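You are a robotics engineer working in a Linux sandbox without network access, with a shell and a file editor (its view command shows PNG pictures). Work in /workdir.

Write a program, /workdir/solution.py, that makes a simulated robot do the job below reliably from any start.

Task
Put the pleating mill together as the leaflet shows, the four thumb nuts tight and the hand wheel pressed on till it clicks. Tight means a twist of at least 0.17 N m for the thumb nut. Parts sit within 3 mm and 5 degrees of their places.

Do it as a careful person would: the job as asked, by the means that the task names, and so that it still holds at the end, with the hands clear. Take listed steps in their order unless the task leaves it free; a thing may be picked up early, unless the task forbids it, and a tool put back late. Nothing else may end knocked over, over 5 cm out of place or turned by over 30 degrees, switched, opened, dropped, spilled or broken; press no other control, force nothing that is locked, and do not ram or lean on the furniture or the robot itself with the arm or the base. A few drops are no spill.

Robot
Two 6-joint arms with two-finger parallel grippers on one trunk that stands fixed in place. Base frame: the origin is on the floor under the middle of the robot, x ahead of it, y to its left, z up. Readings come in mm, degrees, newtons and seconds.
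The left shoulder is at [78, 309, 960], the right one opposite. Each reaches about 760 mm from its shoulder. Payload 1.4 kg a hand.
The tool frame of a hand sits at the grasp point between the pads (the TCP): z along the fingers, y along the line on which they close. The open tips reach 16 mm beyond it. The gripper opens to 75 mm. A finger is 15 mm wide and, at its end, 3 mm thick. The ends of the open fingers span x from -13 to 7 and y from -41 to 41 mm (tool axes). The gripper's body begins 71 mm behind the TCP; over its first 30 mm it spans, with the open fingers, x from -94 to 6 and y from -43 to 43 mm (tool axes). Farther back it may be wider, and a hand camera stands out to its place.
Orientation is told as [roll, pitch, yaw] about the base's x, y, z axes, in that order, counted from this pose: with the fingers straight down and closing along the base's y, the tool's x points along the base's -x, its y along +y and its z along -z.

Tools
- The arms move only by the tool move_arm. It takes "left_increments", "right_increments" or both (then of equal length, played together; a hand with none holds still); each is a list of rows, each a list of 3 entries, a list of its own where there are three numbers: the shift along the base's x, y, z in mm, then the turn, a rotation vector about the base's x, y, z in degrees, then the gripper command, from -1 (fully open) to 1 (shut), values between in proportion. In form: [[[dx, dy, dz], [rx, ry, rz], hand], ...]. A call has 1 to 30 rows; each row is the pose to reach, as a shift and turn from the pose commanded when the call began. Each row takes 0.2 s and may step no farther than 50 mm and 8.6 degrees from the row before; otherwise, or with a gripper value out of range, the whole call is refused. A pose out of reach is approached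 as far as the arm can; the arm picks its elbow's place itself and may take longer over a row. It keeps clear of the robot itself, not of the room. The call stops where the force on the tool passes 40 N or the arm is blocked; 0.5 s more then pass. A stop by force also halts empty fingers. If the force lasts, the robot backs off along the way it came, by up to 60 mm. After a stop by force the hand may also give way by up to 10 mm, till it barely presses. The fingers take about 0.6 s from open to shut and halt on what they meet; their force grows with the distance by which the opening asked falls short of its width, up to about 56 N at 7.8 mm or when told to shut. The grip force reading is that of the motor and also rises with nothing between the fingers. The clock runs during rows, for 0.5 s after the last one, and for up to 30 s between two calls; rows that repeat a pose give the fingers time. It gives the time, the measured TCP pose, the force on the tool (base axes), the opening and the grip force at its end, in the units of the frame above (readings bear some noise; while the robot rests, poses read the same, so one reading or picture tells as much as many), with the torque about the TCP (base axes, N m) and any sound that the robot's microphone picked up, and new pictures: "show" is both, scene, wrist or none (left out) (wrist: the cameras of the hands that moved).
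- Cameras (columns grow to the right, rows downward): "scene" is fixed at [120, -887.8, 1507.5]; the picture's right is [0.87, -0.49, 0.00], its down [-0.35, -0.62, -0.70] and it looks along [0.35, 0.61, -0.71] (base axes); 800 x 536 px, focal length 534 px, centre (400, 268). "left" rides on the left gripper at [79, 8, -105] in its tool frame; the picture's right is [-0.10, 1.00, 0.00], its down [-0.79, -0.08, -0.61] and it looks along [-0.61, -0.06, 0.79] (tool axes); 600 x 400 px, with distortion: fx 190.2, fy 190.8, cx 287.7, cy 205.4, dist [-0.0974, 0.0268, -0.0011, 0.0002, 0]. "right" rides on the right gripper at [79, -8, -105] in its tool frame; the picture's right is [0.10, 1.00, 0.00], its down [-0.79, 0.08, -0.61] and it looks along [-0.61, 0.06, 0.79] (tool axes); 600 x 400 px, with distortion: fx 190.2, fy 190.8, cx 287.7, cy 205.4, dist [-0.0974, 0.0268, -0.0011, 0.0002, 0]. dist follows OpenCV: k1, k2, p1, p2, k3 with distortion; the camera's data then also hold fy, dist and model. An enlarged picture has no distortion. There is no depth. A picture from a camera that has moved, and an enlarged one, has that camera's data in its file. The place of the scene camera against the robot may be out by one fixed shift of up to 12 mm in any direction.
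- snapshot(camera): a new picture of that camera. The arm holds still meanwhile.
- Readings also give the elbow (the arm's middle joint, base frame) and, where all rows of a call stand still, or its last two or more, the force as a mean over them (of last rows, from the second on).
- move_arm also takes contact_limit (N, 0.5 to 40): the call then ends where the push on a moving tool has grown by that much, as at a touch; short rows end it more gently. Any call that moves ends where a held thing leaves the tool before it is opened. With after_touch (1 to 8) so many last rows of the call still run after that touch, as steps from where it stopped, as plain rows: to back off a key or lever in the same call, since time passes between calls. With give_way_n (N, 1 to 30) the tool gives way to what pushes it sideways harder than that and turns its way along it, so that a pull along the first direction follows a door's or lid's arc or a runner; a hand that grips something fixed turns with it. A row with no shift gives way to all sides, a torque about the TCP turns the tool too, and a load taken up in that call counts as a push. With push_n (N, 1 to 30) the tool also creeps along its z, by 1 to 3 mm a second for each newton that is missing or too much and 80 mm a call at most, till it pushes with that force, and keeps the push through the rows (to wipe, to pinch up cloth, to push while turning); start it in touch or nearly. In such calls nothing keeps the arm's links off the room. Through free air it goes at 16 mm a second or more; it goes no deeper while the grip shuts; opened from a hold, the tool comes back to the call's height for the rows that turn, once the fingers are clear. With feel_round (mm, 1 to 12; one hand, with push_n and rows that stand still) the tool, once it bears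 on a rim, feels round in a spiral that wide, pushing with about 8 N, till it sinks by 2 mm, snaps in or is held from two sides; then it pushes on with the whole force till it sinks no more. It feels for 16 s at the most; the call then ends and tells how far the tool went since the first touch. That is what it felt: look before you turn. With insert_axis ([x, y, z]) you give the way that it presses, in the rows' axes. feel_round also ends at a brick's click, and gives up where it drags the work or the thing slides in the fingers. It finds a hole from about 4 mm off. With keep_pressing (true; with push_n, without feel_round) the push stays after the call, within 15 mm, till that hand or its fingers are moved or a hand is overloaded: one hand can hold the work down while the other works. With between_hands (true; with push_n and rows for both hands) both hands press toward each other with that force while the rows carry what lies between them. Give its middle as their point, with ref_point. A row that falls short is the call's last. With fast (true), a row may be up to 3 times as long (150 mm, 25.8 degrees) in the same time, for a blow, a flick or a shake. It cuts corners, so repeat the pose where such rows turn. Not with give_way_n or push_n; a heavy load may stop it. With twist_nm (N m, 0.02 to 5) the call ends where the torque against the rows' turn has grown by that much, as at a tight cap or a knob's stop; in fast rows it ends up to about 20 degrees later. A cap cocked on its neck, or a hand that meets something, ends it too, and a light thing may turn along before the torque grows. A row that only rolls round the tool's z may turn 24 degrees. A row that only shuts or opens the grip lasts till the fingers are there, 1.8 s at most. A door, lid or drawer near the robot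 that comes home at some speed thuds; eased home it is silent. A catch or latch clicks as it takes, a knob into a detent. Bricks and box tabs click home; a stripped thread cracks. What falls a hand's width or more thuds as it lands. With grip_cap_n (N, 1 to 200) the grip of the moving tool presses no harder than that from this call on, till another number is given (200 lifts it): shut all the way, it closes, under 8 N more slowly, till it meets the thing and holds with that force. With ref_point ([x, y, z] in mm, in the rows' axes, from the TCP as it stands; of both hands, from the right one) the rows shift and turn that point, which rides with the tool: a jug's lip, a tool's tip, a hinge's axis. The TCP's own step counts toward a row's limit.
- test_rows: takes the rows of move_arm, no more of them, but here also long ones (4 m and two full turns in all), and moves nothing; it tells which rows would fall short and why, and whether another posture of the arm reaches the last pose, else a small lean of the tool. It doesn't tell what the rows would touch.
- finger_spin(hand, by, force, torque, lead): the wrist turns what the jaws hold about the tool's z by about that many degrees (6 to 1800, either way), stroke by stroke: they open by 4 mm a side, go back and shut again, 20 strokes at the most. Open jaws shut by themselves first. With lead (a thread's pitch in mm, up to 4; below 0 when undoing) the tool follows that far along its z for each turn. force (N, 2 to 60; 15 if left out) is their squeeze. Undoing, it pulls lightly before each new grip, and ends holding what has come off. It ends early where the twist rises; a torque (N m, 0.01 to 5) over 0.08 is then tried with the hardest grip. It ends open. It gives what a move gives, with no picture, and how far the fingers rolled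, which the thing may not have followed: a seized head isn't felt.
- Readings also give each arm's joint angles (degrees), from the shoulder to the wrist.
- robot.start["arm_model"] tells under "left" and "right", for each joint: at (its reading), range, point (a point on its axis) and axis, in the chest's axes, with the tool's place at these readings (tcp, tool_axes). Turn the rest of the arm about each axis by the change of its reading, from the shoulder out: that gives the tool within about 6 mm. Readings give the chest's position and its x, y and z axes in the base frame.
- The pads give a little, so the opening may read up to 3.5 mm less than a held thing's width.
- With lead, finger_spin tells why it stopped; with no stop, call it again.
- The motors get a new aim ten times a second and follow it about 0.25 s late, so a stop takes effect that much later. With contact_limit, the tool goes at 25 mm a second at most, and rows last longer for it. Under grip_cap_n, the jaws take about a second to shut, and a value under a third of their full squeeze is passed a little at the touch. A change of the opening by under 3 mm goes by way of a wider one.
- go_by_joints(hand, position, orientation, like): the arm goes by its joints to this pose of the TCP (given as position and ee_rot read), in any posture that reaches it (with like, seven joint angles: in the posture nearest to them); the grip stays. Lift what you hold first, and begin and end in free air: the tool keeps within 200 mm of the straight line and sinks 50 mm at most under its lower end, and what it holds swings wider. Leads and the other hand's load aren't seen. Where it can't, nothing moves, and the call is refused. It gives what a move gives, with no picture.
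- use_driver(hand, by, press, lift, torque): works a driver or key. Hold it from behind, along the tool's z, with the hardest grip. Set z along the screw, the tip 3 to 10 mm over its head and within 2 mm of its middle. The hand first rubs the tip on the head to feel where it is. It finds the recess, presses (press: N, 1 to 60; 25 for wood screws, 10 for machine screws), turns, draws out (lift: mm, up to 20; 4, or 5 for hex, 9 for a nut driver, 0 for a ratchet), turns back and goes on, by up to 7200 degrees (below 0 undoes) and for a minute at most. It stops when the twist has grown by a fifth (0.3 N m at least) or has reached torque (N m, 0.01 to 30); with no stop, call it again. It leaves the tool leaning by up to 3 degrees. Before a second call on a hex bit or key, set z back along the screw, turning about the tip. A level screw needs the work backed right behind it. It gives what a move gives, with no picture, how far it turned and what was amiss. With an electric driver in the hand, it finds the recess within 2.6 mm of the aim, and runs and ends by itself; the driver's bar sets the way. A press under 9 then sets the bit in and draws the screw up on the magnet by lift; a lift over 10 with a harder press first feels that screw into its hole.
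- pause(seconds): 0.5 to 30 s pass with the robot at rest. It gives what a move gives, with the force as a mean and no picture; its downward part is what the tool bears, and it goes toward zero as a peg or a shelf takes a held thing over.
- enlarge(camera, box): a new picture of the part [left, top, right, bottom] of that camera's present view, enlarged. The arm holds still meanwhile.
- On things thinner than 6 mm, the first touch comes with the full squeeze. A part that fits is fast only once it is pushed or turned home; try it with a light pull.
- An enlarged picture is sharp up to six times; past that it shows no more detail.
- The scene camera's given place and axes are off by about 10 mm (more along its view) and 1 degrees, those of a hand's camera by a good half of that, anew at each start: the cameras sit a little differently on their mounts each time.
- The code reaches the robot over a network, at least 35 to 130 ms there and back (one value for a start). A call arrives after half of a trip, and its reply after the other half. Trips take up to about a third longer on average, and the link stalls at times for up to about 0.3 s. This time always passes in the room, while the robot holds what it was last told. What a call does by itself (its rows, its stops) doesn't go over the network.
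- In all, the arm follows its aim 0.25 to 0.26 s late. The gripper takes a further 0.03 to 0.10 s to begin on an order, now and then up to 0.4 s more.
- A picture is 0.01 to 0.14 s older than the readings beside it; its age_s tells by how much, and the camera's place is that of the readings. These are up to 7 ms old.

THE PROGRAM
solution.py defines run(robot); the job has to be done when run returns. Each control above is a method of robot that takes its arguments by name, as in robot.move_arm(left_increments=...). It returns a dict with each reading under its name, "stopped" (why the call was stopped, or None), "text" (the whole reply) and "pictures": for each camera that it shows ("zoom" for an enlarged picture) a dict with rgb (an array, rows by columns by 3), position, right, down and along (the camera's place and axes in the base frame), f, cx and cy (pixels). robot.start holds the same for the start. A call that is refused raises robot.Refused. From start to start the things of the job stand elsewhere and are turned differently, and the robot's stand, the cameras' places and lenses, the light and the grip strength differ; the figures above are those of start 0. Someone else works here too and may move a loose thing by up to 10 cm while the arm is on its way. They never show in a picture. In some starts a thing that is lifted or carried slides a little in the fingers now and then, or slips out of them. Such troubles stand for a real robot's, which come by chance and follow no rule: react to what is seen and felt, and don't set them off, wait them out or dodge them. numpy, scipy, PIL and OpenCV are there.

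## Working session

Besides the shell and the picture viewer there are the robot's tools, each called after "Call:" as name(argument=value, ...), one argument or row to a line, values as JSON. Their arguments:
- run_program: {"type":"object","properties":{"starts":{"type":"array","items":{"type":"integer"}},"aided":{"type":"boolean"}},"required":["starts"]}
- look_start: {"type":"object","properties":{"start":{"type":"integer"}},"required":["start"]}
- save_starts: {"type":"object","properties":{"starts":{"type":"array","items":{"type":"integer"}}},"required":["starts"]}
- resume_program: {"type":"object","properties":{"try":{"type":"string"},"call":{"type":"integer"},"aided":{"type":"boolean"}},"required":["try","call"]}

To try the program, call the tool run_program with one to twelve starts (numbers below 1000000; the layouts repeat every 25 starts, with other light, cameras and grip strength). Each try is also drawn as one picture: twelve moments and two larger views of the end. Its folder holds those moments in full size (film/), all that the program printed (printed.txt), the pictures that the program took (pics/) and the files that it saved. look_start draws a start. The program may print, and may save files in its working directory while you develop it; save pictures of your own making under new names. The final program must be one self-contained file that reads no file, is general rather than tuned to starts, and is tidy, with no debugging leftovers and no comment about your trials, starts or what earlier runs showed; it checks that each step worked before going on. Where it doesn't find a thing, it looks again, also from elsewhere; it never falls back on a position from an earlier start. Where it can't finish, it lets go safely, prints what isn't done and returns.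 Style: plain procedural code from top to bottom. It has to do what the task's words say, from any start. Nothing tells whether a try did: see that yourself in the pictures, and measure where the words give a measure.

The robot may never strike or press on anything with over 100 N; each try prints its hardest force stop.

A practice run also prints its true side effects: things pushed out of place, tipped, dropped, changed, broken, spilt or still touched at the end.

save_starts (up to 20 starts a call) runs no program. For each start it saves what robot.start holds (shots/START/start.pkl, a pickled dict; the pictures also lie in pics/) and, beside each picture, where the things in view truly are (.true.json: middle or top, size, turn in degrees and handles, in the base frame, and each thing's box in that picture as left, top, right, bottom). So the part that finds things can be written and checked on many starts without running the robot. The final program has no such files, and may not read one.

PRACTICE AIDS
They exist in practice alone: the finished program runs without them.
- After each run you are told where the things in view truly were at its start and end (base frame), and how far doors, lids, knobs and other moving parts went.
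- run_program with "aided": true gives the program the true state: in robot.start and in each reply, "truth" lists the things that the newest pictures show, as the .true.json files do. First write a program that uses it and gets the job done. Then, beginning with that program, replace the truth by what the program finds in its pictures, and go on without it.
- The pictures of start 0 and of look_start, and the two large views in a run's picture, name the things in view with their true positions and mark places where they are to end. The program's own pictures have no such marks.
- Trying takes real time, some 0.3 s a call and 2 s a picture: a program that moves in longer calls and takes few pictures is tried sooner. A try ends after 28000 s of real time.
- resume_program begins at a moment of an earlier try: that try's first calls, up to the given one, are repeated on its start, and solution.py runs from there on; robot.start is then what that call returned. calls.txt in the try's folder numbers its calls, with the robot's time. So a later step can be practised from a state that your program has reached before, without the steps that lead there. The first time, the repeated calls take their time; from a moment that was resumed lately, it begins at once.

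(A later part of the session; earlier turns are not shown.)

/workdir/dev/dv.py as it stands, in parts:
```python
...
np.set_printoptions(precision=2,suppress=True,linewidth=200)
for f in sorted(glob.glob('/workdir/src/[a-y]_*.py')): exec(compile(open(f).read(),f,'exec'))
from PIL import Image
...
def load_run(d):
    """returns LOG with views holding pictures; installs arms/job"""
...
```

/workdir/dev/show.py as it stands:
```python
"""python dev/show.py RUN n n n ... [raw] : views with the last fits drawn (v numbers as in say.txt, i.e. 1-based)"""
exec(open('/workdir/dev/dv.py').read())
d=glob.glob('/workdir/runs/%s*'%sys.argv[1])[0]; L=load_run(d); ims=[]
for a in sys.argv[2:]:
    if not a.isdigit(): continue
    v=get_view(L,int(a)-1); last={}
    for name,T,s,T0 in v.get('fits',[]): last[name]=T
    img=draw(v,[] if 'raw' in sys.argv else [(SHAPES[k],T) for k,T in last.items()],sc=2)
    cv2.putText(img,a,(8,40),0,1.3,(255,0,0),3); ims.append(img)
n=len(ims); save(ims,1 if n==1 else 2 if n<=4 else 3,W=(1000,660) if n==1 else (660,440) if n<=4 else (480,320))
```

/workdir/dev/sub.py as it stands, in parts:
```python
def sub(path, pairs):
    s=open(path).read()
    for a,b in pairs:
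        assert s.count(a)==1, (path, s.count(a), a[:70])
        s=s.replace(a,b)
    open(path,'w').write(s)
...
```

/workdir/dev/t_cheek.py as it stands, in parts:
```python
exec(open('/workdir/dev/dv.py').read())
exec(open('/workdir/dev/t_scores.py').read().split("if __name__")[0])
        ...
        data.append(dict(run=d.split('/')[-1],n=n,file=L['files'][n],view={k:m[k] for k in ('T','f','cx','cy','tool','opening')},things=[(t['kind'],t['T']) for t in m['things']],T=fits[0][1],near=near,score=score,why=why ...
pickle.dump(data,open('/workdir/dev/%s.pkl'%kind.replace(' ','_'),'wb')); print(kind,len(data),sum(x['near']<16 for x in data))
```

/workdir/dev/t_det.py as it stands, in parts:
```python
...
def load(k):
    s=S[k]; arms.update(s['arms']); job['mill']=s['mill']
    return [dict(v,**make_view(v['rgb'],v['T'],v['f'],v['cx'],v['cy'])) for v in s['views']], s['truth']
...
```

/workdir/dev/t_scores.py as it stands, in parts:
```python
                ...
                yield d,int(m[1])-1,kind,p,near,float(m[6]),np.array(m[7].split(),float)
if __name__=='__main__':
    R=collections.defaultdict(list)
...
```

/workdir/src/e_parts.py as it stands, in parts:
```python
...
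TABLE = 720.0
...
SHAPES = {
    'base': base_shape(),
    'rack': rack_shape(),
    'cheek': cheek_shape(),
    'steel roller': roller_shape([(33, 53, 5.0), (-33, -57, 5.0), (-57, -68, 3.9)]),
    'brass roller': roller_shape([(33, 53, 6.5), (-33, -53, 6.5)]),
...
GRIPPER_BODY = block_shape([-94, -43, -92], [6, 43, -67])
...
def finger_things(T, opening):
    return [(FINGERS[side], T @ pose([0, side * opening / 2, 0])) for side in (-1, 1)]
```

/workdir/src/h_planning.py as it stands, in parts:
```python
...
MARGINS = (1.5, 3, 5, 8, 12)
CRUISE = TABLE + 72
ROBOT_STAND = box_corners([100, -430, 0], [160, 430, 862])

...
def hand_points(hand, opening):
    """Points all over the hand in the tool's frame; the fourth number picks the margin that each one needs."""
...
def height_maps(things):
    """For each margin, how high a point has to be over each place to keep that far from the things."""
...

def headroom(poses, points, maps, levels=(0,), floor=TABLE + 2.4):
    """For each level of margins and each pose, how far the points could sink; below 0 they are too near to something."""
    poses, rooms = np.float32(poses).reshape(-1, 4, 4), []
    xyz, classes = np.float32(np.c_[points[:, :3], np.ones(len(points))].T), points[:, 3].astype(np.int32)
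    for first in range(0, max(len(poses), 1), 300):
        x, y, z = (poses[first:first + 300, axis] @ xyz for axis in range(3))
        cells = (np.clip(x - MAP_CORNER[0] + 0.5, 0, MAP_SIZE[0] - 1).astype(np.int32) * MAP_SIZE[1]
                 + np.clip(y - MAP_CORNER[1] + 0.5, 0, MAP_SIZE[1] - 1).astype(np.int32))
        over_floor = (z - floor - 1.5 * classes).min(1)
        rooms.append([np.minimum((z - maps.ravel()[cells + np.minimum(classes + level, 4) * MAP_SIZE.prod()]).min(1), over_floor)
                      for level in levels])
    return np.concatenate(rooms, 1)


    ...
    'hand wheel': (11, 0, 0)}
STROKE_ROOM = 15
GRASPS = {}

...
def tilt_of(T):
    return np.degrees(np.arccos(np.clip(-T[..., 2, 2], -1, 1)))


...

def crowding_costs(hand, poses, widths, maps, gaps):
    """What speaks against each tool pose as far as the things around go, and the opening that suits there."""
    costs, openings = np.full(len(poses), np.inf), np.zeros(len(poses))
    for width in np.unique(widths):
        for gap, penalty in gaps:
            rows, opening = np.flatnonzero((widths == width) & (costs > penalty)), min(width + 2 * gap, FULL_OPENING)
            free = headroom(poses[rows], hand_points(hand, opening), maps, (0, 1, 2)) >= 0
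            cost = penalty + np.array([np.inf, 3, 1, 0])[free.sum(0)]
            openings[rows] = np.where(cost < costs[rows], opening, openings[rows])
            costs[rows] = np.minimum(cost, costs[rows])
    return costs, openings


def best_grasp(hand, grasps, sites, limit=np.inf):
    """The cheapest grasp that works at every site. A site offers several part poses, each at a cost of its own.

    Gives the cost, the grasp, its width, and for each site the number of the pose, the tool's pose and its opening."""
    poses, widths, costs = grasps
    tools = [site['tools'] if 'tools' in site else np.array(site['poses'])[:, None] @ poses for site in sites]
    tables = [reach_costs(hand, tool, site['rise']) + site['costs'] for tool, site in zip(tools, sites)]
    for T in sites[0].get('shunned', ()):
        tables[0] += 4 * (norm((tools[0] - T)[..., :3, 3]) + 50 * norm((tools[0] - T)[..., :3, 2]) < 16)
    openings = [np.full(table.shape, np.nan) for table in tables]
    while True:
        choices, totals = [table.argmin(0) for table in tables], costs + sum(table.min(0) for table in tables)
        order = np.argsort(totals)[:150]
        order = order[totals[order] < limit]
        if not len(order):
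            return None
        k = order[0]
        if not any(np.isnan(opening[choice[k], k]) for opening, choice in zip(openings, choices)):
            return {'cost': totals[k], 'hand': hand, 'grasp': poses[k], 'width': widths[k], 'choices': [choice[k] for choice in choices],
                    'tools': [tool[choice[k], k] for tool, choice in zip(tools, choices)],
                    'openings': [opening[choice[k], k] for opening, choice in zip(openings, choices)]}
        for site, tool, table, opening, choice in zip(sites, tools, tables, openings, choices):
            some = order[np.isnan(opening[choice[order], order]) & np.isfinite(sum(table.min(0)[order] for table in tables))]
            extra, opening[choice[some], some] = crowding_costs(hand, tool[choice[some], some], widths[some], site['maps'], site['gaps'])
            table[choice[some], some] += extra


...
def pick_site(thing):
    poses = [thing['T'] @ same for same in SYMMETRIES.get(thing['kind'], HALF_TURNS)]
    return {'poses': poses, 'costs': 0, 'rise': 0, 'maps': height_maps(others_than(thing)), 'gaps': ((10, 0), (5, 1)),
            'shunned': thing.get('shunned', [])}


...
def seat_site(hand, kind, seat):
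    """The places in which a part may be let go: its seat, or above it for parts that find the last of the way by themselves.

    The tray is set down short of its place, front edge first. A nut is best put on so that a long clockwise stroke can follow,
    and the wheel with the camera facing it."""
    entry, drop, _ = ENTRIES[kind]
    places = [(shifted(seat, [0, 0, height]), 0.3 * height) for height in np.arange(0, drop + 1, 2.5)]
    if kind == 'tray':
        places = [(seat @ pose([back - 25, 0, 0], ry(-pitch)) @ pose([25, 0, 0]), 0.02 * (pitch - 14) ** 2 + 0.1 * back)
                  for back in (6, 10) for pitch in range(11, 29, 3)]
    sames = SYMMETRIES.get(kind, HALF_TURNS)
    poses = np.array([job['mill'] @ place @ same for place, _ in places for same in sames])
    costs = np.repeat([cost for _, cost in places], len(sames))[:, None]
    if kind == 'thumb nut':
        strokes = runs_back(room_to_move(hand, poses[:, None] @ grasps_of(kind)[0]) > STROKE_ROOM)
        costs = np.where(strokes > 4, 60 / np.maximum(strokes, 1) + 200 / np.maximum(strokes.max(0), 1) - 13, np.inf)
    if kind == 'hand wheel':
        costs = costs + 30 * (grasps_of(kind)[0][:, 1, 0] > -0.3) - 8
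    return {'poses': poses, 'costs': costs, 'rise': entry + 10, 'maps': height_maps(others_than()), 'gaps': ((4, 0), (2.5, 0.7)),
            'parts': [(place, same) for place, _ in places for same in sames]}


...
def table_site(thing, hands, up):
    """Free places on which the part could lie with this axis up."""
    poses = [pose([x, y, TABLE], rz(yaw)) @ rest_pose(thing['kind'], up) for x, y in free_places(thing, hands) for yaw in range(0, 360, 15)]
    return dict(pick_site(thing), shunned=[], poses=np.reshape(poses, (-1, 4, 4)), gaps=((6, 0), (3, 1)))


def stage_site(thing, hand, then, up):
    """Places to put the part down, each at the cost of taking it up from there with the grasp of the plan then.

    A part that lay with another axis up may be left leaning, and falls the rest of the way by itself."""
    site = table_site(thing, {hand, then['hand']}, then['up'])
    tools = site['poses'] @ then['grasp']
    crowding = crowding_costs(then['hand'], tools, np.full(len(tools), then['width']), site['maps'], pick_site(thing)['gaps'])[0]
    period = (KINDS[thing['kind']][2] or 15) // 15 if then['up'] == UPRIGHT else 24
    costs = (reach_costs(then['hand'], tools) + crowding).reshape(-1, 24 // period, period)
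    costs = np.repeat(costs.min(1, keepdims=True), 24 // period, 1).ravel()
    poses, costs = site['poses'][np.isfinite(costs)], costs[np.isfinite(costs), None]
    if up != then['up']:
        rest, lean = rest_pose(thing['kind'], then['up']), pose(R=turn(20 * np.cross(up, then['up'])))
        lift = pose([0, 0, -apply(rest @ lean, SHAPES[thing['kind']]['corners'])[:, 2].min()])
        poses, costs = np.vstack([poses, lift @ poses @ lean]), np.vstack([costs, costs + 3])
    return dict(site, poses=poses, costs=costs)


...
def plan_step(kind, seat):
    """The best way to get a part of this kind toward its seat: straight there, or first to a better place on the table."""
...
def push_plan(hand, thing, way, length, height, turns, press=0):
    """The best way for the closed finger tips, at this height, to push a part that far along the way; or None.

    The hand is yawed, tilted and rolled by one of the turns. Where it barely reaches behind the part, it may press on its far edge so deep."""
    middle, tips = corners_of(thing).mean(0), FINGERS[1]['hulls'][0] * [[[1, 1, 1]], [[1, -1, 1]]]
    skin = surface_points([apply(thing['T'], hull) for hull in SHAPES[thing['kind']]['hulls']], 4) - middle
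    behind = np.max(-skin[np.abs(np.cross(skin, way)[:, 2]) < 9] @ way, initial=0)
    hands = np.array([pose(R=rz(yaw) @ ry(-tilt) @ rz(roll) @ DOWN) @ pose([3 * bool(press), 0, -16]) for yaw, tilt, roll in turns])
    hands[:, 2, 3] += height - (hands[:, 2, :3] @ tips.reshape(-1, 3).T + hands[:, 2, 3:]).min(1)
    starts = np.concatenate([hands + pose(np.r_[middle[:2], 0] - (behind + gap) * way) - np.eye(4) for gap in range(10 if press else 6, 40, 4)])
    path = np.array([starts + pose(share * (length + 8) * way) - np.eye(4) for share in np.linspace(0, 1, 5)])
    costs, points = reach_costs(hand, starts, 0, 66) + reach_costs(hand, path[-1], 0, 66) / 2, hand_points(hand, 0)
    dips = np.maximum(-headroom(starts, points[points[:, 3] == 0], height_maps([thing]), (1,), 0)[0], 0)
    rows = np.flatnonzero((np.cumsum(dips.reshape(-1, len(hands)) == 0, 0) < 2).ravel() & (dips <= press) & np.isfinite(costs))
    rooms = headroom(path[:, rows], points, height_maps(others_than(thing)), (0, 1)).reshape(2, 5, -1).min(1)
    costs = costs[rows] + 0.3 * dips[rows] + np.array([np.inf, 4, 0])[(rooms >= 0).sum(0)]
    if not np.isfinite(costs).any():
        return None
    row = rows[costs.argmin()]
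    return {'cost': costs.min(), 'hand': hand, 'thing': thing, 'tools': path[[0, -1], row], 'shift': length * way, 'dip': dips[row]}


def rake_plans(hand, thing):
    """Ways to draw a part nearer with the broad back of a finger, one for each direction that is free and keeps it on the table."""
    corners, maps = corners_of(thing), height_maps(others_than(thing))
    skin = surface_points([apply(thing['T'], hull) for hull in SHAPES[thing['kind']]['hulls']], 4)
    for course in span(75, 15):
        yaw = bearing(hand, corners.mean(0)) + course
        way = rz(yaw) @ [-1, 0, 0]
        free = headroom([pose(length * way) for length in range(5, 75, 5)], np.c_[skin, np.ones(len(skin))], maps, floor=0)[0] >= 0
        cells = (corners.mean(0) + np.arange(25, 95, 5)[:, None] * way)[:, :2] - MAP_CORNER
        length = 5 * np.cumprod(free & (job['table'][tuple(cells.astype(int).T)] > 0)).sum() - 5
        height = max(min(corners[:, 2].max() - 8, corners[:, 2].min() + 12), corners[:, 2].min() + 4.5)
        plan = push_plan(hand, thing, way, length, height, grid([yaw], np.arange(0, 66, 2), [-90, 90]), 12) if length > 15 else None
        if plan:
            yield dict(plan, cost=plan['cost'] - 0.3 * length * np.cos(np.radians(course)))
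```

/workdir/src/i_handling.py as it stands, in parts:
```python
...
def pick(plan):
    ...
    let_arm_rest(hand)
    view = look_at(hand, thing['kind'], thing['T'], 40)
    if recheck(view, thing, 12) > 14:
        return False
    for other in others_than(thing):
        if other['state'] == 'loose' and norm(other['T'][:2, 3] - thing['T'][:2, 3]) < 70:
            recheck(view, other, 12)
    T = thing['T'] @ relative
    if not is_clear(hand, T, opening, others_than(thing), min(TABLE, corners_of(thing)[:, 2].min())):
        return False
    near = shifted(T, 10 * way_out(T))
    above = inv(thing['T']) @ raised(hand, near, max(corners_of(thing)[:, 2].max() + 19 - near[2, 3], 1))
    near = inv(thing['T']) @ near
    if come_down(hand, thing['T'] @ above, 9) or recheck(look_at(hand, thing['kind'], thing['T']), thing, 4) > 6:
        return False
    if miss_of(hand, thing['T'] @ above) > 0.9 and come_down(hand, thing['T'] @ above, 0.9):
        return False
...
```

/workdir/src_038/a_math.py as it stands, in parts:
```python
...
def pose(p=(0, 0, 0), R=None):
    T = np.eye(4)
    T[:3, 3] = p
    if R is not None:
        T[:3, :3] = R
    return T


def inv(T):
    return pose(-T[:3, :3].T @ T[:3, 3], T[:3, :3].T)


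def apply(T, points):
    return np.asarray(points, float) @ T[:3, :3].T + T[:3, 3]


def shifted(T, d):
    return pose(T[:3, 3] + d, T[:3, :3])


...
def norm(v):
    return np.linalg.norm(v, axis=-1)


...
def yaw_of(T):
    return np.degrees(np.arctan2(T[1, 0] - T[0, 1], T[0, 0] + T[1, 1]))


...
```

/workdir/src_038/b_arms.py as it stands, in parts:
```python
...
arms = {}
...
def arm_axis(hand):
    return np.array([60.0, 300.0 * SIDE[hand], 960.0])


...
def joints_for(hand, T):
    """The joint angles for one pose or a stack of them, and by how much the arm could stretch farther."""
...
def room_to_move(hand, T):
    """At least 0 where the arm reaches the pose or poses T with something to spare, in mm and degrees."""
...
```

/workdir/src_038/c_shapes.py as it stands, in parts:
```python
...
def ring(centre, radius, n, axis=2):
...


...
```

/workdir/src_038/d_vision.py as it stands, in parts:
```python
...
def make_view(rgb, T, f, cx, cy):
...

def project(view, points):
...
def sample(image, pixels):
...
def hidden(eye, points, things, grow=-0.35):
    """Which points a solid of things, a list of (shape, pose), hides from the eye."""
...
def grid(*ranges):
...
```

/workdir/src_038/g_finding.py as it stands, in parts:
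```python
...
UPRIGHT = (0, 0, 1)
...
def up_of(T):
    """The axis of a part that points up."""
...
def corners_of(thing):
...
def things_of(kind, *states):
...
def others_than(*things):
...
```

```bash
cd /workdir && cat > dev/t_feat.py <<'EOF'
exec(open('/workdir/dev/dv.py').read())
def views(kind):
    for x in pickle.load(open('/workdir/dev/%s.pkl'%kind.replace(' ','_'),'rb')):
        m=x['view']; v=dict(m); v.update(make_view(np.array(Image.open(x['file']).convert('RGB')),m['T'],m['f'],m['cx'],m['cy']))
        v['hand']=finger_things(v['tool'],v['opening'])+[(GRIPPER_BODY,v['tool'])]
        yield x,v,[(SHAPES[k],T) for k,T in x['things']]
def hole_depths(view,T,holes,radius):
    pts=apply(T,np.array([[ring(h,r,12) for r in (0.45*radius,1.55*radius)] for h in holes]))
    tone=sample(view['tone'],project(view,pts.reshape(-1,12,3))).mean(2).reshape(len(holes),2,12)
    return np.percentile(tone[:,1],20,axis=1)-np.mean(tone[:,0],1)
if __name__=='__main__':
    rows=[]
    for x,v,others in views('cheek'):
        T=x['T']
        dep=hole_depths(v,T,[[-26,0,58],[26,0,58]],4.5)
        hid=hidden(v['T'][:3,3],apply(T,[[-26,0,58.5],[26,0,58.5]]),v['hand']+others)
        rows.append((x['near']<16 and up_of(T)==UPRIGHT,x['score'],x['why'][0],*np.sort(dep),hid.sum(),x['run'],x['n']+1))
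    for r in sorted([r for r in rows if r[0]],key=lambda r:r[3])[:22]: print('T',np.array(r[1:6]),r[6:])
    for r in sorted([r for r in rows if not r[0]],key=lambda r:-r[3])[:12]: print('F',np.array(r[1:6]),r[6:])
EOF
python dev/t_feat.py
```

```text
T [ 0.26  0.32  0.32 75.37  1.  ] ('042_start305', 91)
T [ 0.28  0.32  0.44 25.29  1.  ] ('042_start305', 43)
T [ 0.38  0.4  53.32 59.81  0.  ] ('038_start13', 46)
T [ 0.36  0.4  55.81 57.89  0.  ] ('038_start13', 42)
T [ 0.6   0.7  56.97 78.09  0.  ] ('036_start252', 52)
T [ 0.39  0.42 57.64 61.08  0.  ] ('036_start257', 46)
T [ 0.37  0.43 58.61 65.64  0.  ] ('038_start17', 38)
T [ 0.18  0.21 59.89 64.34  0.  ] ('042_start305', 71)
T [ 0.18  0.16 60.03 64.9   0.  ] ('042_start305', 133)
T [ 0.18  0.16 60.78 65.41  0.  ] ('042_start305', 134)
T [ 0.18  0.21 61.05 64.43  0.  ] ('042_start305', 70)
T [ 0.37  0.4  61.27 67.35  0.  ] ('042_start318', 35)
T [ 0.18  0.21 61.51 65.88  0.  ] ('042_start305', 72)
T [ 0.5   0.54 61.96 66.12  0.  ] ('038_start16', 41)
T [ 0.49  0.53 62.39 81.1   0.  ] ('038_start17', 37)
T [ 0.42  0.45 63.31 68.51  0.  ] ('042_start307', 41)
T [ 0.43  0.52 63.94 72.21  0.  ] ('042_start318', 21)
T [ 0.28  0.31 65.31 66.58  0.  ] ('042_start305', 81)
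T [ 0.25  0.3  65.69 67.5   0.  ] ('042_start305', 25)
T [ 0.29  0.32 66.08 67.63  0.  ] ('042_start305', 82)
T [ 0.58  0.62 66.18 68.15  0.  ] ('042_start316', 43)
T [ 0.25  0.29 66.21 68.07  0.  ] ('042_start305', 26)
F [ 0.21  0.23  2.68 75.31  0.  ] ('042_start305', 103)
F [ 0.14  0.19  1.47 11.02  0.  ] ('042_start305', 52)
F [0.14 0.08 0.04 0.08 2.  ] ('042_start305', 123)
F [ 0.13  0.15 -0.03  2.94  0.  ] ('036_start260', 30)
F [ 0.06  0.27 -0.12  0.03  2.  ] ('042_start305', 115)
F [ 0.13  0.16 -0.23  3.11  0.  ] ('036_start260', 31)
F [ 0.11  0.28 -0.38 -0.03  2.  ] ('042_start305', 113)
F [ 0.14  0.28 -0.47 -0.24  0.  ] ('038_start19', 55)
F [ 0.25  0.23 -0.52  0.4   0.  ] ('042_start305', 117)
F [ 0.07  0.28 -0.55 -0.21  2.  ] ('042_start305', 114)
F [ 0.25  0.23 -0.73  0.06  0.  ] ('042_start305', 116)
F [ 0.13  0.14 -1.31  4.01  0.  ] ('038_start15', 39)
```

```bash
cd /workdir && cat > dev/t_302.py <<'EOF'
exec(open('/workdir/dev/dv.py').read())
def say(*a): pass
L=load_run('runs/042_start302')
print(arms['right']['errors'],arms['right']['shift'])
th=things_of('pressure bar','loose')[0]; print(th['T'][:3,3],yaw_of(th['T']),norm(th['T'][:2,3]-arm_axis('right')[:2]))
print([(t['kind'],t['T'][:2,3].round()) for t in others_than(th) if norm(t['T'][:2,3]-th['T'][:2,3])<220])
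t=time.time(); print(plan_step('pressure bar',pose((0,-43,58))),time.time()-t)
_pp=push_plan
def push_plan(hand,thing,way,length,height,turns,press=0):
    out=[]
    for l in (length,45,30,20,12):
        if l<=length:
            p=_pp(hand,thing,way,l,height,turns,press); out.append((l,p and (round(p['cost'],1),round(tilt_of(p['tools'][0])),round(p['dip'],1))))
    print(hand,way,out)
list(rake_plans('right',th))
for c in L['calls'][-16:]: print(c[0],c[2].get('stopped'),c[2]['right_position'])
EOF
python dev/t_302.py; python dev/show.py 042_start302 163 166
```

```text
[-1.31 -0.81  0.29  1.72 -1.96  2.07  0.05 -0.03  0.39 -0.75 -0.64 -2.79 -7.32  0.45 -0.56  0.1   0.85  0.83 -0.26] [ 8.68 -0.56 -3.4 ]
[ 675.88 -101.87  717.16] 108.19501422202576 646.9663722036581
[('base', array([ 508., -181.])), ('steel roller', array([ 508., -181.])), ('brass roller', array([ 508., -181.])), ('thumb nut', array([547., -68.])), ('tray', array([ 555., -181.])), ('cheek', array([ 508., -138.])), ('side guide', array([ 464., -158.])), ('pressure bar', array([ 508., -138.])), ('cheek', array([ 507., -224.]))]
None 3.622756004333496
right [-0.54  0.84  0.  ] [(np.int64(65), None), (45, None), (30, None), (20, None), (12, None)]
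right [-0.74  0.67  0.  ] [(np.int64(65), None), (45, None), (30, None), (20, None), (12, None)]
right [-0.89  0.46  0.  ] [(np.int64(65), None), (45, None), (30, None), (20, None), (12, None)]
right [-0.98  0.21  0.  ] [(np.int64(65), None), (45, None), (30, None), (20, None), (12, None)]
right [-1.   -0.05  0.  ] [(np.int64(65), None), (45, None), (30, None), (20, None), (12, None)]
right [-0.95 -0.31  0.  ] [(np.int64(65), None), (45, None), (30, None), (20, None), (12, None)]
right [-0.84 -0.54  0.  ] [(np.int64(65), None), (45, None), (30, None), (20, None), (12, None)]
right [-0.67 -0.74  0.  ] [(np.int64(65), None), (45, None), (30, None), (20, None), (12, None)]
right [-0.46 -0.89  0.  ] [(np.int64(65), None), (45, None), (30, None), (20, None), (12, None)]
right [-0.21 -0.98  0.  ] [(np.int64(65), None), (45, None), (30, None), (20, None), (12, None)]
right [ 0.05 -1.    0.  ] [(np.int64(65), None), (45, None), (30, None), (20, None), (12, None)]
pause None [657.1, -96.0, 781.2]Traceback (most recent call last):
  File "/workdir/dev/t_302.py", line 16, in <module>
    for c in L['calls'][-16:]: print(c[0],c[2].get('stopped'),c[2]['right_position'])
                                                              ~~~~^^^^^^^^^^^^^^^^^^
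KeyError: 'right_position'
```

View /workdir/pics/m.png

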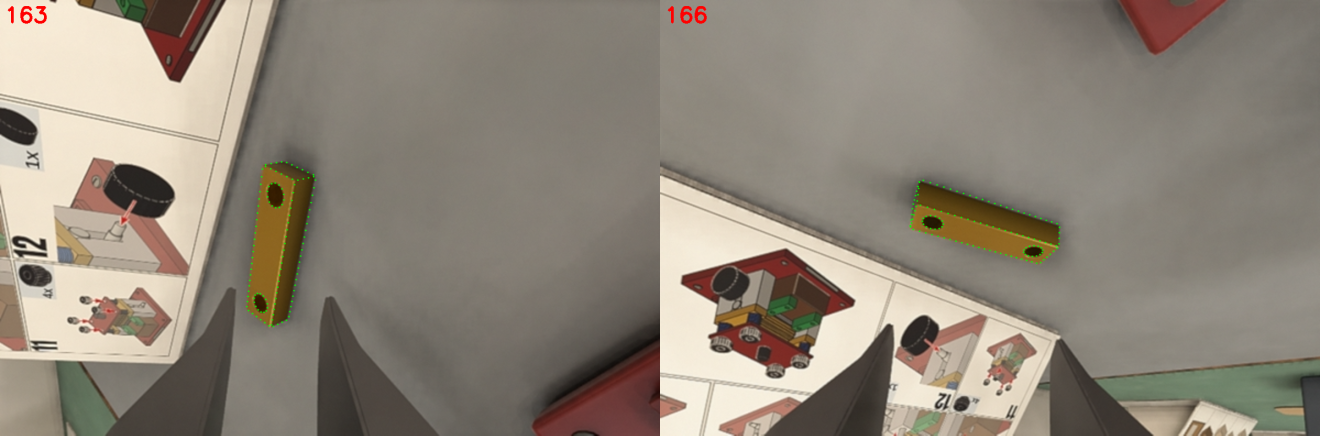

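```bash
cd /workdir && cat > dev/t_302b.py <<'EOF'
exec(open('/workdir/dev/dv.py').read())
def say(*a): pass
L=load_run('runs/042_start302')
th=things_of('pressure bar','loose')[0]
for c in L['calls'][-8:]: print(c[0],c[2].get('stopped'),c[2].get('right_position'),c[2].get('left_position'))
now=th['T']; th['T']=[t for t in L['views'][165]['things'] if t['kind']=='pressure bar' and t['state']=='loose'][0]['T']
print(th['T'][:3,3])
p=plan_step('pressure bar',pose((0,-43,58))); print(p['cost'],p.get('askew'),p['openings'])
T=now@inv(th['T'])@p['tools'][0]; th['T']=now
print(room_to_move('right',T),headroom(T,hand_points('right',75),height_maps(others_than(th)),floor=corners_of(th)[:,2].min()),headroom(T,hand_points('right',75),height_maps([]),floor=corners_of(th)[:,2].min()))
th['T']=shifted(now,[0,0,2.84])
p=plan_step('pressure bar',pose((0,-43,58))); print(p and (p['cost'],p.get('askew'),p['openings']))
print([(round(p['cost'],1),p['shift'].round(),round(tilt_of(p['tools'][0]))) for p in rake_plans('right',th)])
EOF
python dev/t_302b.py
```

```text
pause None [540.7, -115.8, 919.6] [331.1, 410.8, 968.1]
enlarge None None None
enlarge None None None
move_arm None [669.0, -94.5, 799.2] [331.0, 410.9, 968.1]
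pause None [669.7, -95.7, 799.1] [331.1, 410.8, 968.1]
enlarge None None None
move_arm None [329.1, -404.1, 960.0] [331.1, 410.8, 968.1]
move_arm None [329.1, -404.0, 960.0] [332.8, 409.6, 968.0]
[ 674.23 -103.19  718.92]
31.959657214587885 True [np.float64(75.0), np.float64(75.0)]
-0.7354881225010104 [[3.66]] [[3.66]]
(np.float64(27.210624430498775), True, [np.float64(74.0), np.float64(30.0)])
[(np.float64(-9.7), array([-65.,  -3.,   0.]), 42)]
```

```bash
cd /workdir && cp -r src src_042 && cat > /tmp/e.py <<'EOF'
exec(open('dev/sub.py').read())
sub('src/h_planning.py',[
("CRUISE = TABLE + 72\n","CRUISE, OVER_TABLE = TABLE + 72, 2.4\n"),
("def headroom(poses, points, maps, levels=(0,), floor=TABLE + 2.4):","def table_under(thing):\n    \"\"\"The table's height as it appears where this part lies; far out it may seem some millimetres low.\"\"\"\n    return min(TABLE, corners_of(thing)[:, 2].min())\n\n\ndef headroom(poses, points, maps, levels=(0,), floor=TABLE + OVER_TABLE):"),
("def crowding_costs(hand, poses, widths, maps, gaps):\n    \"\"\"What speaks against each tool pose as far as the things around go,","def crowding_costs(hand, poses, widths, site):\n    \"\"\"What speaks against each tool pose as far as the things round the site go,"),
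("for gap, penalty in gaps:","for gap, penalty in site['gaps']:"),
("hand_points(hand, opening), maps, (0, 1, 2)) >= 0","hand_points(hand, opening), site['maps'], (0, 1, 2), site['table'] + OVER_TABLE) >= 0"),
("widths[some], site['maps'], site['gaps'])","widths[some], site)"),
("'gaps': ((10, 0), (5, 1)),\n            'shunned'","'gaps': PICK_GAPS,\n            'table': table_under(thing), 'shunned'"),
("STROKE_ROOM = 15\n","PICK_GAPS = ((10, 0), (5, 1))  # room beside the part for each finger, and its cost\nSTROKE_ROOM = 15\n"),
("'gaps': ((4, 0), (2.5, 0.7)),\n            'parts'","'gaps': ((4, 0), (2.5, 0.7)),\n            'table': TABLE, 'parts'"),
("return dict(pick_site(thing), shunned=[], poses=","return dict(pick_site(thing), shunned=[], table=TABLE, poses="),
("np.full(len(tools), then['width']), site['maps'], pick_site(thing)['gaps'])[0]","np.full(len(tools), then['width']), dict(site, gaps=PICK_GAPS))[0]"),
("height_maps(others_than(thing)), (0, 1)).reshape(2, 5, -1).min(1)","height_maps(others_than(thing)), (0, 1), table_under(thing) + OVER_TABLE)\n    rooms = rooms.reshape(2, 5, -1).min(1)"),
("""        plan = push_plan(hand, thing, way, length, height, grid([yaw], np.arange(0, 66, 2), [-90, 90]), 12) if length > 15 else None
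        if plan:
            yield dict(plan, cost=plan['cost'] - 0.3 * length * np.cos(np.radians(course)))""",
"""        for length in range(length, 15, -20):
            plan = push_plan(hand, thing, way, length, height, grid([yaw], np.arange(0, 66, 2), [-90, 90]), 12)
            if plan:
                yield dict(plan, cost=plan['cost'] - 0.3 * length * np.cos(np.radians(course)))
                break"""),
])
sub('src/i_handling.py',[("min(TABLE, corners_of(thing)[:, 2].min())):","table_under(thing)):")])
EOF
python /tmp/e.py && cat > dev/t_302b.py <<'EOF'
exec(open('/workdir/dev/dv.py').read())
def say(*a): pass
L=load_run('runs/042_start302')
th=things_of('pressure bar','loose')[0]; th['shunned']=[]
now=th['T']; th['T']=[t for t in L['views'][165]['things'] if t['kind']=='pressure bar' and t['state']=='loose'][0]['T']
p=plan_step('pressure bar',pose((0,-43,58))); print(p['cost'],p.get('askew'),p['openings'],p['tools'][0][:3,3],tilt_of(p['tools'][0]),room_to_move('right',p['tools'][0]))
T=now@inv(th['T'])@p['tools'][0]; th['T']=now
print(room_to_move('right',T),headroom(T,hand_points('right',75),height_maps(others_than(th)),floor=corners_of(th)[:,2].min()))
p=plan_step('pressure bar',pose((0,-43,58))); print(p and (p['cost'],p.get('askew'),p['openings'],p['width'],p['tools'][0][:3,3],tilt_of(p['tools'][0]),room_to_move('right',p['tools'][0])))
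t=time.time();print([(round(p['cost'],1),p['shift'].round(),round(tilt_of(p['tools'][0]))) for p in rake_plans('right',th)],time.time()-t)
EOF
python dev/t_302b.py
```

```text
26.659510923170313 True [np.float64(74.0), np.float64(30.0)] [ 673.42 -114.82  736.26] 52.05044898001282 1.5029929844315006
-0.025227740669379273 [[2.73]]
(np.float64(27.318865118618838), True, [np.float64(54.0), np.float64(30.0)], np.float64(18.0), array([ 673.17, -107.79,  734.5 ]), np.float64(52.05675808325722), np.float64(1.2538526371279204))
[(np.float64(7.9), array([-24.,   5.,   0.]), 52), (np.float64(-9.6), array([-65.,  -3.,   0.]), 42), (np.float64(-8.5), array([-43., -14.,   0.]), 40), (np.float64(-3.5), array([-38., -24.,   0.]), 40)] 4.6452317237854
```

```bash
cd /workdir && sed 's#/workdir/src/#/workdir/src_042/#' dev/dv.py > /tmp/dv_old.py && cat > /tmp/t.py <<'EOF'
exec(open('/tmp/dv_old.py').read())
def say(*a): pass
L=load_run('runs/042_start302')
th=things_of('pressure bar','loose')[0]; print(len(th['shunned']),th['shunned'][0][:3,3]); P=th['shunned'][0]
now=th['T']; old=[t for t in L['views'][165]['things'] if t['kind']=='pressure bar' and t['state']=='loose'][0]['T']
T=now@inv(old)@P
print(T[:3,3],room_to_move('right',P),room_to_move('right',T),headroom(T,hand_points('right',75),height_maps(others_than(th)),floor=corners_of(th)[:,2].min()))
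print(joints_for('right',T), joints_for('right',shifted(T,-arms['right']['shift'])))
th['T']=old; th['shunned']=[]
p=plan_step('pressure bar',pose((0,-43,58))); print(p['cost'],p['tools'][0][:3,3])
EOF
python /tmp/t.py; tail -4 runs/042_start302/say.txt | cut -c1-200; tail -8 runs/042_start302/calls.txt | cut -c1-200
```

```text
1 [ 670.8  -105.74  738.69]
[ 672.44 -104.41  736.93] 7.058912777262549 5.211579989494851 [[-1.4]]
(array([ 15.75,  80.47,  35.45,  25.54,  78.88, -13.52]), np.float64(9.211579989494851)) (array([ 16.05,  76.07,  43.69,  21.64,  79.06, -13.29]), np.float64(17.500782054361878))
28.888764155526054 [ 670.8  -105.74  738.69]
 663 c420 v164 candidate pressure bar [ 673.6  -103.79  719.91] 0.64
 663 c421 v165 confirm pressure bar [ 674.23 -103.19  718.92] (0, 0, 1) 108.32 0.54 [0.35 1.   0.7 ]
 663 c421 v165 PLAN pressure bar right False 28.89 70.00 [ 0.   -4.28 19.76] [(array([ 670.8 , -105.74,  738.69]), 40, 7), (array([375.14, -76.28, 739.76]), 40, 95)] [75. 75.]
 672 c424 v166 recheck pressure bar [ 0.74 -1.99 -1.76 -0.01 -0.01 -0.13] 0.66 [0.66 1.   1.  ]
419 663.4 s pause
420 663.5 s enlarge
421 665.3 s enlarge
422 671.1 s move_arm
423 672.4 s pause
424 672.5 s enlarge
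425 684.1 s move_arm
426 685.2 s move_arm
```

```bash
cd /workdir && cat > dev/t_tails.py <<'EOF'
import glob,re,collections,numpy as np
runs=[d for p in ('03[4-8]*','042*','04[3-9]*','05*') for d in sorted(glob.glob('/workdir/runs/'+p))]
R=collections.defaultdict(list)
for d in runs:
    try: lines=open(d+'/say.txt').read().split('\n')
    except: continue
    kind=None; name=d.split('/')[-1].replace('_start','_')
    for i,l in enumerate(lines):
        m=re.match(r'\s*\d+ c\d+ v(\d+) (.*)',l)
        if not m: continue
        v,t=m[1],m[2]; tag='%s:%s'%(name,v)
        if t.startswith('MARK'): kind=t[5:]
        if x:=re.match(r'recheck ([a-z ]+) \[[^\]]*\] (\S+)',t): R['recheck '+x[1]].append((float(x[2]),tag))
        if x:=re.match(r'held (\d+) \[[^\]]*\] (\S+)',t):
            if ' held ' not in lines[i+1]: R['held '+str(kind)].append((float(x[2]),tag))
        if x:=re.match(r'SITS ([a-z ]+) \[[^\]]*\] (\S+)',t): R['SITS '+x[1]].append((float(x[2]),tag))
        if kind and (x:=re.match(r'mill \[[^\]]*\] (\S+)',t)): R['mill'].append((float(x[1]),tag))
        if x:=re.match(r'sighting (\w+) (\S+)',t): R['sighting'].append((float(x[2]),tag))
        if x:=re.match(r'base (\S+)',t): R['base'].append((float(x[1]),tag))
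        if x:=re.match(r'mount \w+ \[[^\]]*\] (\S+)',t): R['mount'].append((float(x[1]),tag))
        if x:=re.match(r'confirm (rack|thumb nut) \[[^\]]*\] (\([^)]*\) )?\S+ (\S+)',t): R['confirm '+x[1]].append((float(x[3]),tag))
for k in sorted(R):
    v=sorted(R[k]); s=[a for a,b in v]
    if k.startswith('confirm'): print(k,np.histogram(s,np.arange(0,1.01,0.05))[0]); continue
    print('%-22s n=%4d med %.2f p5 %.2f |'%(k,len(s),np.median(s),np.percentile(s,5)),' '.join('%.2f(%s)'%x for x in v[:4]))
EOF
python dev/t_tails.py
```

```text
SITS brass roller      n=  27 med 0.50 p5 0.43 | 0.43(036_255:104) 0.43(038_12:86) 0.44(035_58:89) 0.44(038_14:93)
SITS cheek             n=  61 med 0.66 p5 0.55 | 0.42(038_16:67) 0.43(035_58:66) 0.55(035_236:50) 0.55(038_14:69)
SITS feed block        n=  27 med 0.54 p5 0.41 | 0.35(036_255:119) 0.41(038_16:100) 0.42(036_251:113) 0.43(042_307:98)
SITS hand wheel        n=  17 med 0.45 p5 0.39 | 0.37(038_13:372) 0.39(038_12:324) 0.40(035_56:463) 0.41(042_310:337)
SITS pressure bar      n=  51 med 0.68 p5 0.55 | 0.52(042_318:153) 0.54(035_236:164) 0.54(036_255:209) 0.56(038_12:156)
SITS side guide        n=  54 med 0.74 p5 0.59 | 0.49(038_16:111) 0.54(035_57:108) 0.58(035_58:122) 0.60(035_58:111)
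SITS spring            n=  96 med 0.46 p5 0.36 | 0.31(038_12:193) 0.31(038_14:248) 0.32(038_16:209) 0.36(035_236:216)
SITS steel roller      n=  28 med 0.56 p5 0.42 | 0.39(038_14:81) 0.41(038_16:78) 0.45(042_316:76) 0.46(036_251:82)
SITS thumb nut         n= 551 med 0.34 p5 0.25 | 0.07(038_18:268) 0.08(035_60:412) 0.09(035_60:410) 0.09(038_14:303)
SITS top plate         n=  22 med 0.70 p5 0.60 | 0.58(038_16:220) 0.60(038_12:219) 0.61(038_14:261) 0.62(042_316:224)
SITS tray              n= 124 med 0.57 p5 0.42 | 0.33(042_304:144) 0.37(036_252:169) 0.39(035_51:161) 0.39(036_252:167)
base                   n=  44 med 0.64 p5 0.55 | 0.51(042_305:5) 0.53(036_255:5) 0.55(034_78:5) 0.56(034_211:5)
confirm rack [ 0  1  0  1  5  3  5  9 18 15  6  0  0  1  2  0  0  0  0  0]
confirm thumb nut [ 3  2  7  6  4  2  8  8 39 52 78 26  1  0  0  0  0  0  0  0]
held CHECK nut         n=  72 med 0.52 p5 0.43 | 0.39(035_58:356) 0.42(035_56:449) 0.43(035_236:410) 0.43(035_56:451)
held brass roller      n=  91 med 0.49 p5 0.38 | 0.33(036_255:98) 0.36(038_16:83) 0.36(038_16:85) 0.37(036_255:100)
held cheek             n= 209 med 0.68 p5 0.54 | 0.44(035_58:60) 0.44(035_58:62) 0.45(036_255:71) 0.48(038_14:58)
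held feed block        n=  90 med 0.70 p5 0.53 | 0.46(036_251:111) 0.50(042_302:100) 0.51(035_53:128) 0.51(038_16:98)
held hand wheel        n= 109 med 0.51 p5 0.44 | 0.42(038_13:370) 0.42(038_14:396) 0.43(042_307:378) 0.44(038_12:322)
held pressure bar      n= 176 med 0.72 p5 0.60 | 0.56(038_16:161) 0.57(038_12:143) 0.57(038_12:154) 0.58(035_51:187)
held side guide        n= 174 med 0.67 p5 0.59 | 0.55(036_252:115) 0.56(035_53:139) 0.56(038_16:109) 0.57(038_16:105)
held spring            n= 471 med 0.55 p5 0.33 | 0.07(036_255:412) 0.23(036_252:349) 0.28(036_255:342) 0.28(036_255:394)
held steel roller      n=  86 med 0.52 p5 0.42 | 0.37(036_255:87) 0.41(038_12:69) 0.42(036_250:74) 0.42(038_14:76)
held thumb nut         n= 455 med 0.38 p5 0.30 | 0.09(038_19:299) 0.09(038_19:300) 0.23(035_60:374) 0.24(035_60:388)
held tip pressure bar  n=   4 med 0.76 p5 0.72 | 0.71(037_281:83) 0.75(037_283:84) 0.76(037_278:62) 0.83(037_284:72)
held tip side guide    n=   4 med 0.67 p5 0.66 | 0.66(037_278:59) 0.67(037_281:80) 0.67(037_283:81) 0.70(037_284:69)
held tip spring        n=  21 med 0.61 p5 0.50 | 0.48(037_284:83) 0.50(037_284:48) 0.51(037_283:89) 0.52(037_278:47)
held tip thumb nut     n=  19 med 0.38 p5 0.31 | 0.31(037_278:84) 0.31(037_281:66) 0.33(037_281:115) 0.33(037_283:114)
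held top plate         n=  70 med 0.72 p5 0.54 | 0.50(038_16:218) 0.53(038_16:214) 0.54(038_12:217) 0.54(038_16:216)
held tray              n= 149 med 0.52 p5 0.36 | 0.23(035_51:157) 0.30(035_51:159) 0.34(035_58:126) 0.35(035_51:155)
mill                   n=3042 med 0.55 p5 0.46 | 0.35(038_16:139) 0.38(035_58:143) 0.38(042_302:145) 0.39(035_58:139)
mount                  n=  88 med 0.86 p5 0.75 | 0.69(035_57:2) 0.72(035_236:2) 0.72(036_257:2) 0.74(035_51:2)
recheck brass roller   n=  93 med 0.58 p5 0.42 | 0.10(036_254:95) 0.14(036_254:99) 0.19(036_254:79) 0.40(038_13:89)
recheck cheek          n= 176 med 0.56 p5 0.36 | 0.29(035_57:55) 0.31(035_236:52) 0.33(035_236:51) 0.33(035_58:56)
recheck feed block     n=  75 med 0.76 p5 0.63 | 0.02(038_14:94) 0.61(035_57:88) 0.62(038_16:90) 0.62(042_318:86)
recheck hand wheel     n=  85 med 0.62 p5 0.45 | 0.00(035_56:440) 0.41(035_56:446) 0.42(038_14:389) 0.42(042_318:338)
recheck pressure bar   n= 158 med 0.75 p5 0.61 | 0.00(035_60:169) 0.51(038_19:179) 0.52(035_236:166) 0.52(038_16:154)
recheck side guide     n= 138 med 0.68 p5 0.56 | 0.00(037_283:74) 0.48(037_278:56) 0.52(038_16:102) 0.53(036_252:112)
recheck spring         n= 382 med 0.57 p5 0.24 | 0.00(036_255:109) 0.00(036_255:232) 0.00(037_281:50) 0.05(036_255:275)
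recheck steel roller   n=  63 med 0.52 p5 0.30 | 0.03(036_250:90) 0.05(036_250:109) 0.25(038_13:78) 0.30(036_250:89)
recheck thumb nut      n= 327 med 0.41 p5 0.24 | 0.00(035_53:358) 0.00(037_278:79) 0.00(038_12:286) 0.00(038_16:221)
recheck top plate      n=  46 med 0.82 p5 0.74 | 0.71(038_14:250) 0.73(038_16:211) 0.74(038_12:210) 0.74(038_13:238)
recheck tray           n= 147 med 0.41 p5 0.20 | 0.00(034_175:40) 0.11(035_57:154) 0.12(035_57:150) 0.14(035_57:120)
sighting               n= 441 med 0.62 p5 0.52 | 0.24(036_252:11) 0.49(035_225:15) 0.49(036_255:15) 0.49(038_16:15)
```

```bash
cd /workdir && for d in runs/03[4-8]* runs/042*; do echo -n "$(basename $d | sed 's/_start/_/') R:"; awk '/ MARK /{exit} /confirm rack/{print}' $d/say.txt | sed 's/.* \([0-9.]*\) \[\(.*\)\]$/\1/' | tr '\n' ' '; echo -n " T:"; awk '/ MARK /{exit} /confirm tray/{print}' $d/say.txt | sed 's/.* \([0-9.]*\) \[\(.*\)\]$/\1/' | tr '\n' ' '; echo -n " N:"; awk '/ MARK /{exit} /confirm thumb/{print}' $d/say.txt | sed 's/.* \([0-9.]*\) \[\(.*\)\]$/\1/' | tr '\n' ' '; echo " t=$(grep -m1 ' MARK ' $d/say.txt | awk '{print $1}')"; done | cut -c1-150
```

```text
034_150 R:0.21 0.48  T:0.59  N:0.52 0.60 0.35 0.40  t=150
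034_161 R:0.46  T:0.55  N:0.49 0.48 0.48 0.53  t=227
034_175 R:0.20 0.39  T:0.44  N:0.50 0.50 0.34 0.54  t=151
034_186 R:0.47  T:0.56  N:0.41 0.44 0.44 0.52  t=154
034_200 R:0.29 0.45  T:0.56  N:0.49 0.50 0.10 0.10 0.10 0.46 0.49  t=170
034_211 R:0.41  T:0.50  N:0.45 0.01 0.47 0.51 0.56  t=159
034_78 R:0.38  T:0.43  N:0.43 0.54 0.48 0.23 0.55  t=269
034_79 R:0.46  T:0.13 0.38  N:0.43 0.50 0.58 0.37  t=176
035_225 R:0.19 0.48  T:0.46  N:0.56 0.57 0.17 0.38 0.45  t=109
035_236 R:0.42  T:0.56  N:0.47 0.01 0.46 0.44 0.53  t=120
035_51 R:0.42  T:0.43  N:0.18 0.64 0.17 0.50 0.48 0.51  t=122
035_53 R:0.52  T:0.26 0.22 0.46  N:0.44 0.40 0.50 0.21 0.42  t=200
035_56 R:0.40  T:0.40  N:0.48 0.49 0.56 0.47  t=128
035_57 R:0.43  T:0.50  N:0.42 0.50 0.51 0.51  t=117
035_58 R:0.41  T:0.34  N:0.44 0.48 0.50 0.50 0.59 0.00 0.05 0.58 0.41  t=129
035_60 R:0.51  T:0.47  N:0.51 0.39 0.55 0.55  t=126
036_250 R:0.42  T:0.45  N:0.52 0.57 0.35 0.53  t=116
036_251 R:0.45  T:0.49  N:0.54 0.49 0.54 0.55  t=107
036_252 R:0.31 0.09 0.46  T:0.37  N:0.54 0.12 0.51 0.56 0.53  t=118
036_254 R:0.51  T:0.35  N:0.49 0.52 0.48 0.40  t=115
036_255 R:0.38  T:0.13 0.36  N:0.49 0.58 0.54 0.53  t=123
036_257 R:0.51  T:0.50  N:0.44 0.50 0.48 0.48  t=120
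036_259 R:0.40  T:0.13 0.55  N:0.52 0.45 0.52 0.45 0.42  t=116
036_260 R:0.54  T:0.61  N:0.52 0.38 0.51 0.53  t=122
037_278 R:0.28 0.49  T:0.46  N:0.43 0.34 0.52 0.16 0.42  t=123
037_281 R:0.42  T:0.42  N:0.50 0.46 0.46 0.53  t=132
037_283 R:0.44  T:0.39  N:0.48 0.52 0.53 0.42 0.53 0.54  t=119
037_284 R:0.34  T:0.11 0.09 0.49  N:0.43 0.47 0.46 0.47  t=128
038_12 R:0.39  T:0.46  N:0.50 0.47 0.54 0.51  t=118
038_13 R:0.25 0.22 0.44  T:0.46  N:0.36 0.13 0.45 0.44 0.45 0.50  t=128
038_14 R:0.24 0.35  T:0.09 0.45  N:0.47 0.42 0.14 0.20 0.45 0.55  t=128
038_15 R:0.45  T:0.11 0.12 0.48  N:0.53 0.55 0.54 0.41  t=124
038_16 R:0.20 0.34  T:0.39  N:0.54 0.57 0.44 0.50  t=133
038_17 R:0.43  T:0.46  N:0.49 0.40 0.43 0.42  t=125
038_18 R:0.48  T:0.14 0.70  N:0.59 0.55 0.50 0.41  t=112
038_19 R:0.48  T:0.14 0.17 0.11 0.15 0.49  N:0.51 0.51 0.17 0.25 0.17 0.15 0.23 0.48 0.49  t=172
042_300 R:0.46  T:0.46  N:0.52 0.53 0.35 0.51  t=100
042_302 R:0.39  T:0.38  N:0.51 0.44 0.54 0.51  t=110
042_304 R:0.48  T:0.32  N:0.53 0.51 0.58 0.40  t=116
042_305 R:0.39  T:0.34  N:0.43 0.46 0.26 0.58 0.47  t=501
042_307 R:0.43  T:0.53  N:0.41 0.50 0.49 0.54  t=113
042_310 R:0.53  T:0.47  N:0.51 0.37 0.53 0.52  t=117
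042_316 R:0.42  T:0.40  N:0.59 0.54 0.48 0.41  t=119
042_318 R:0.43  T:0.61  N:0.51 0.58 0.51 0.44  t=113
```

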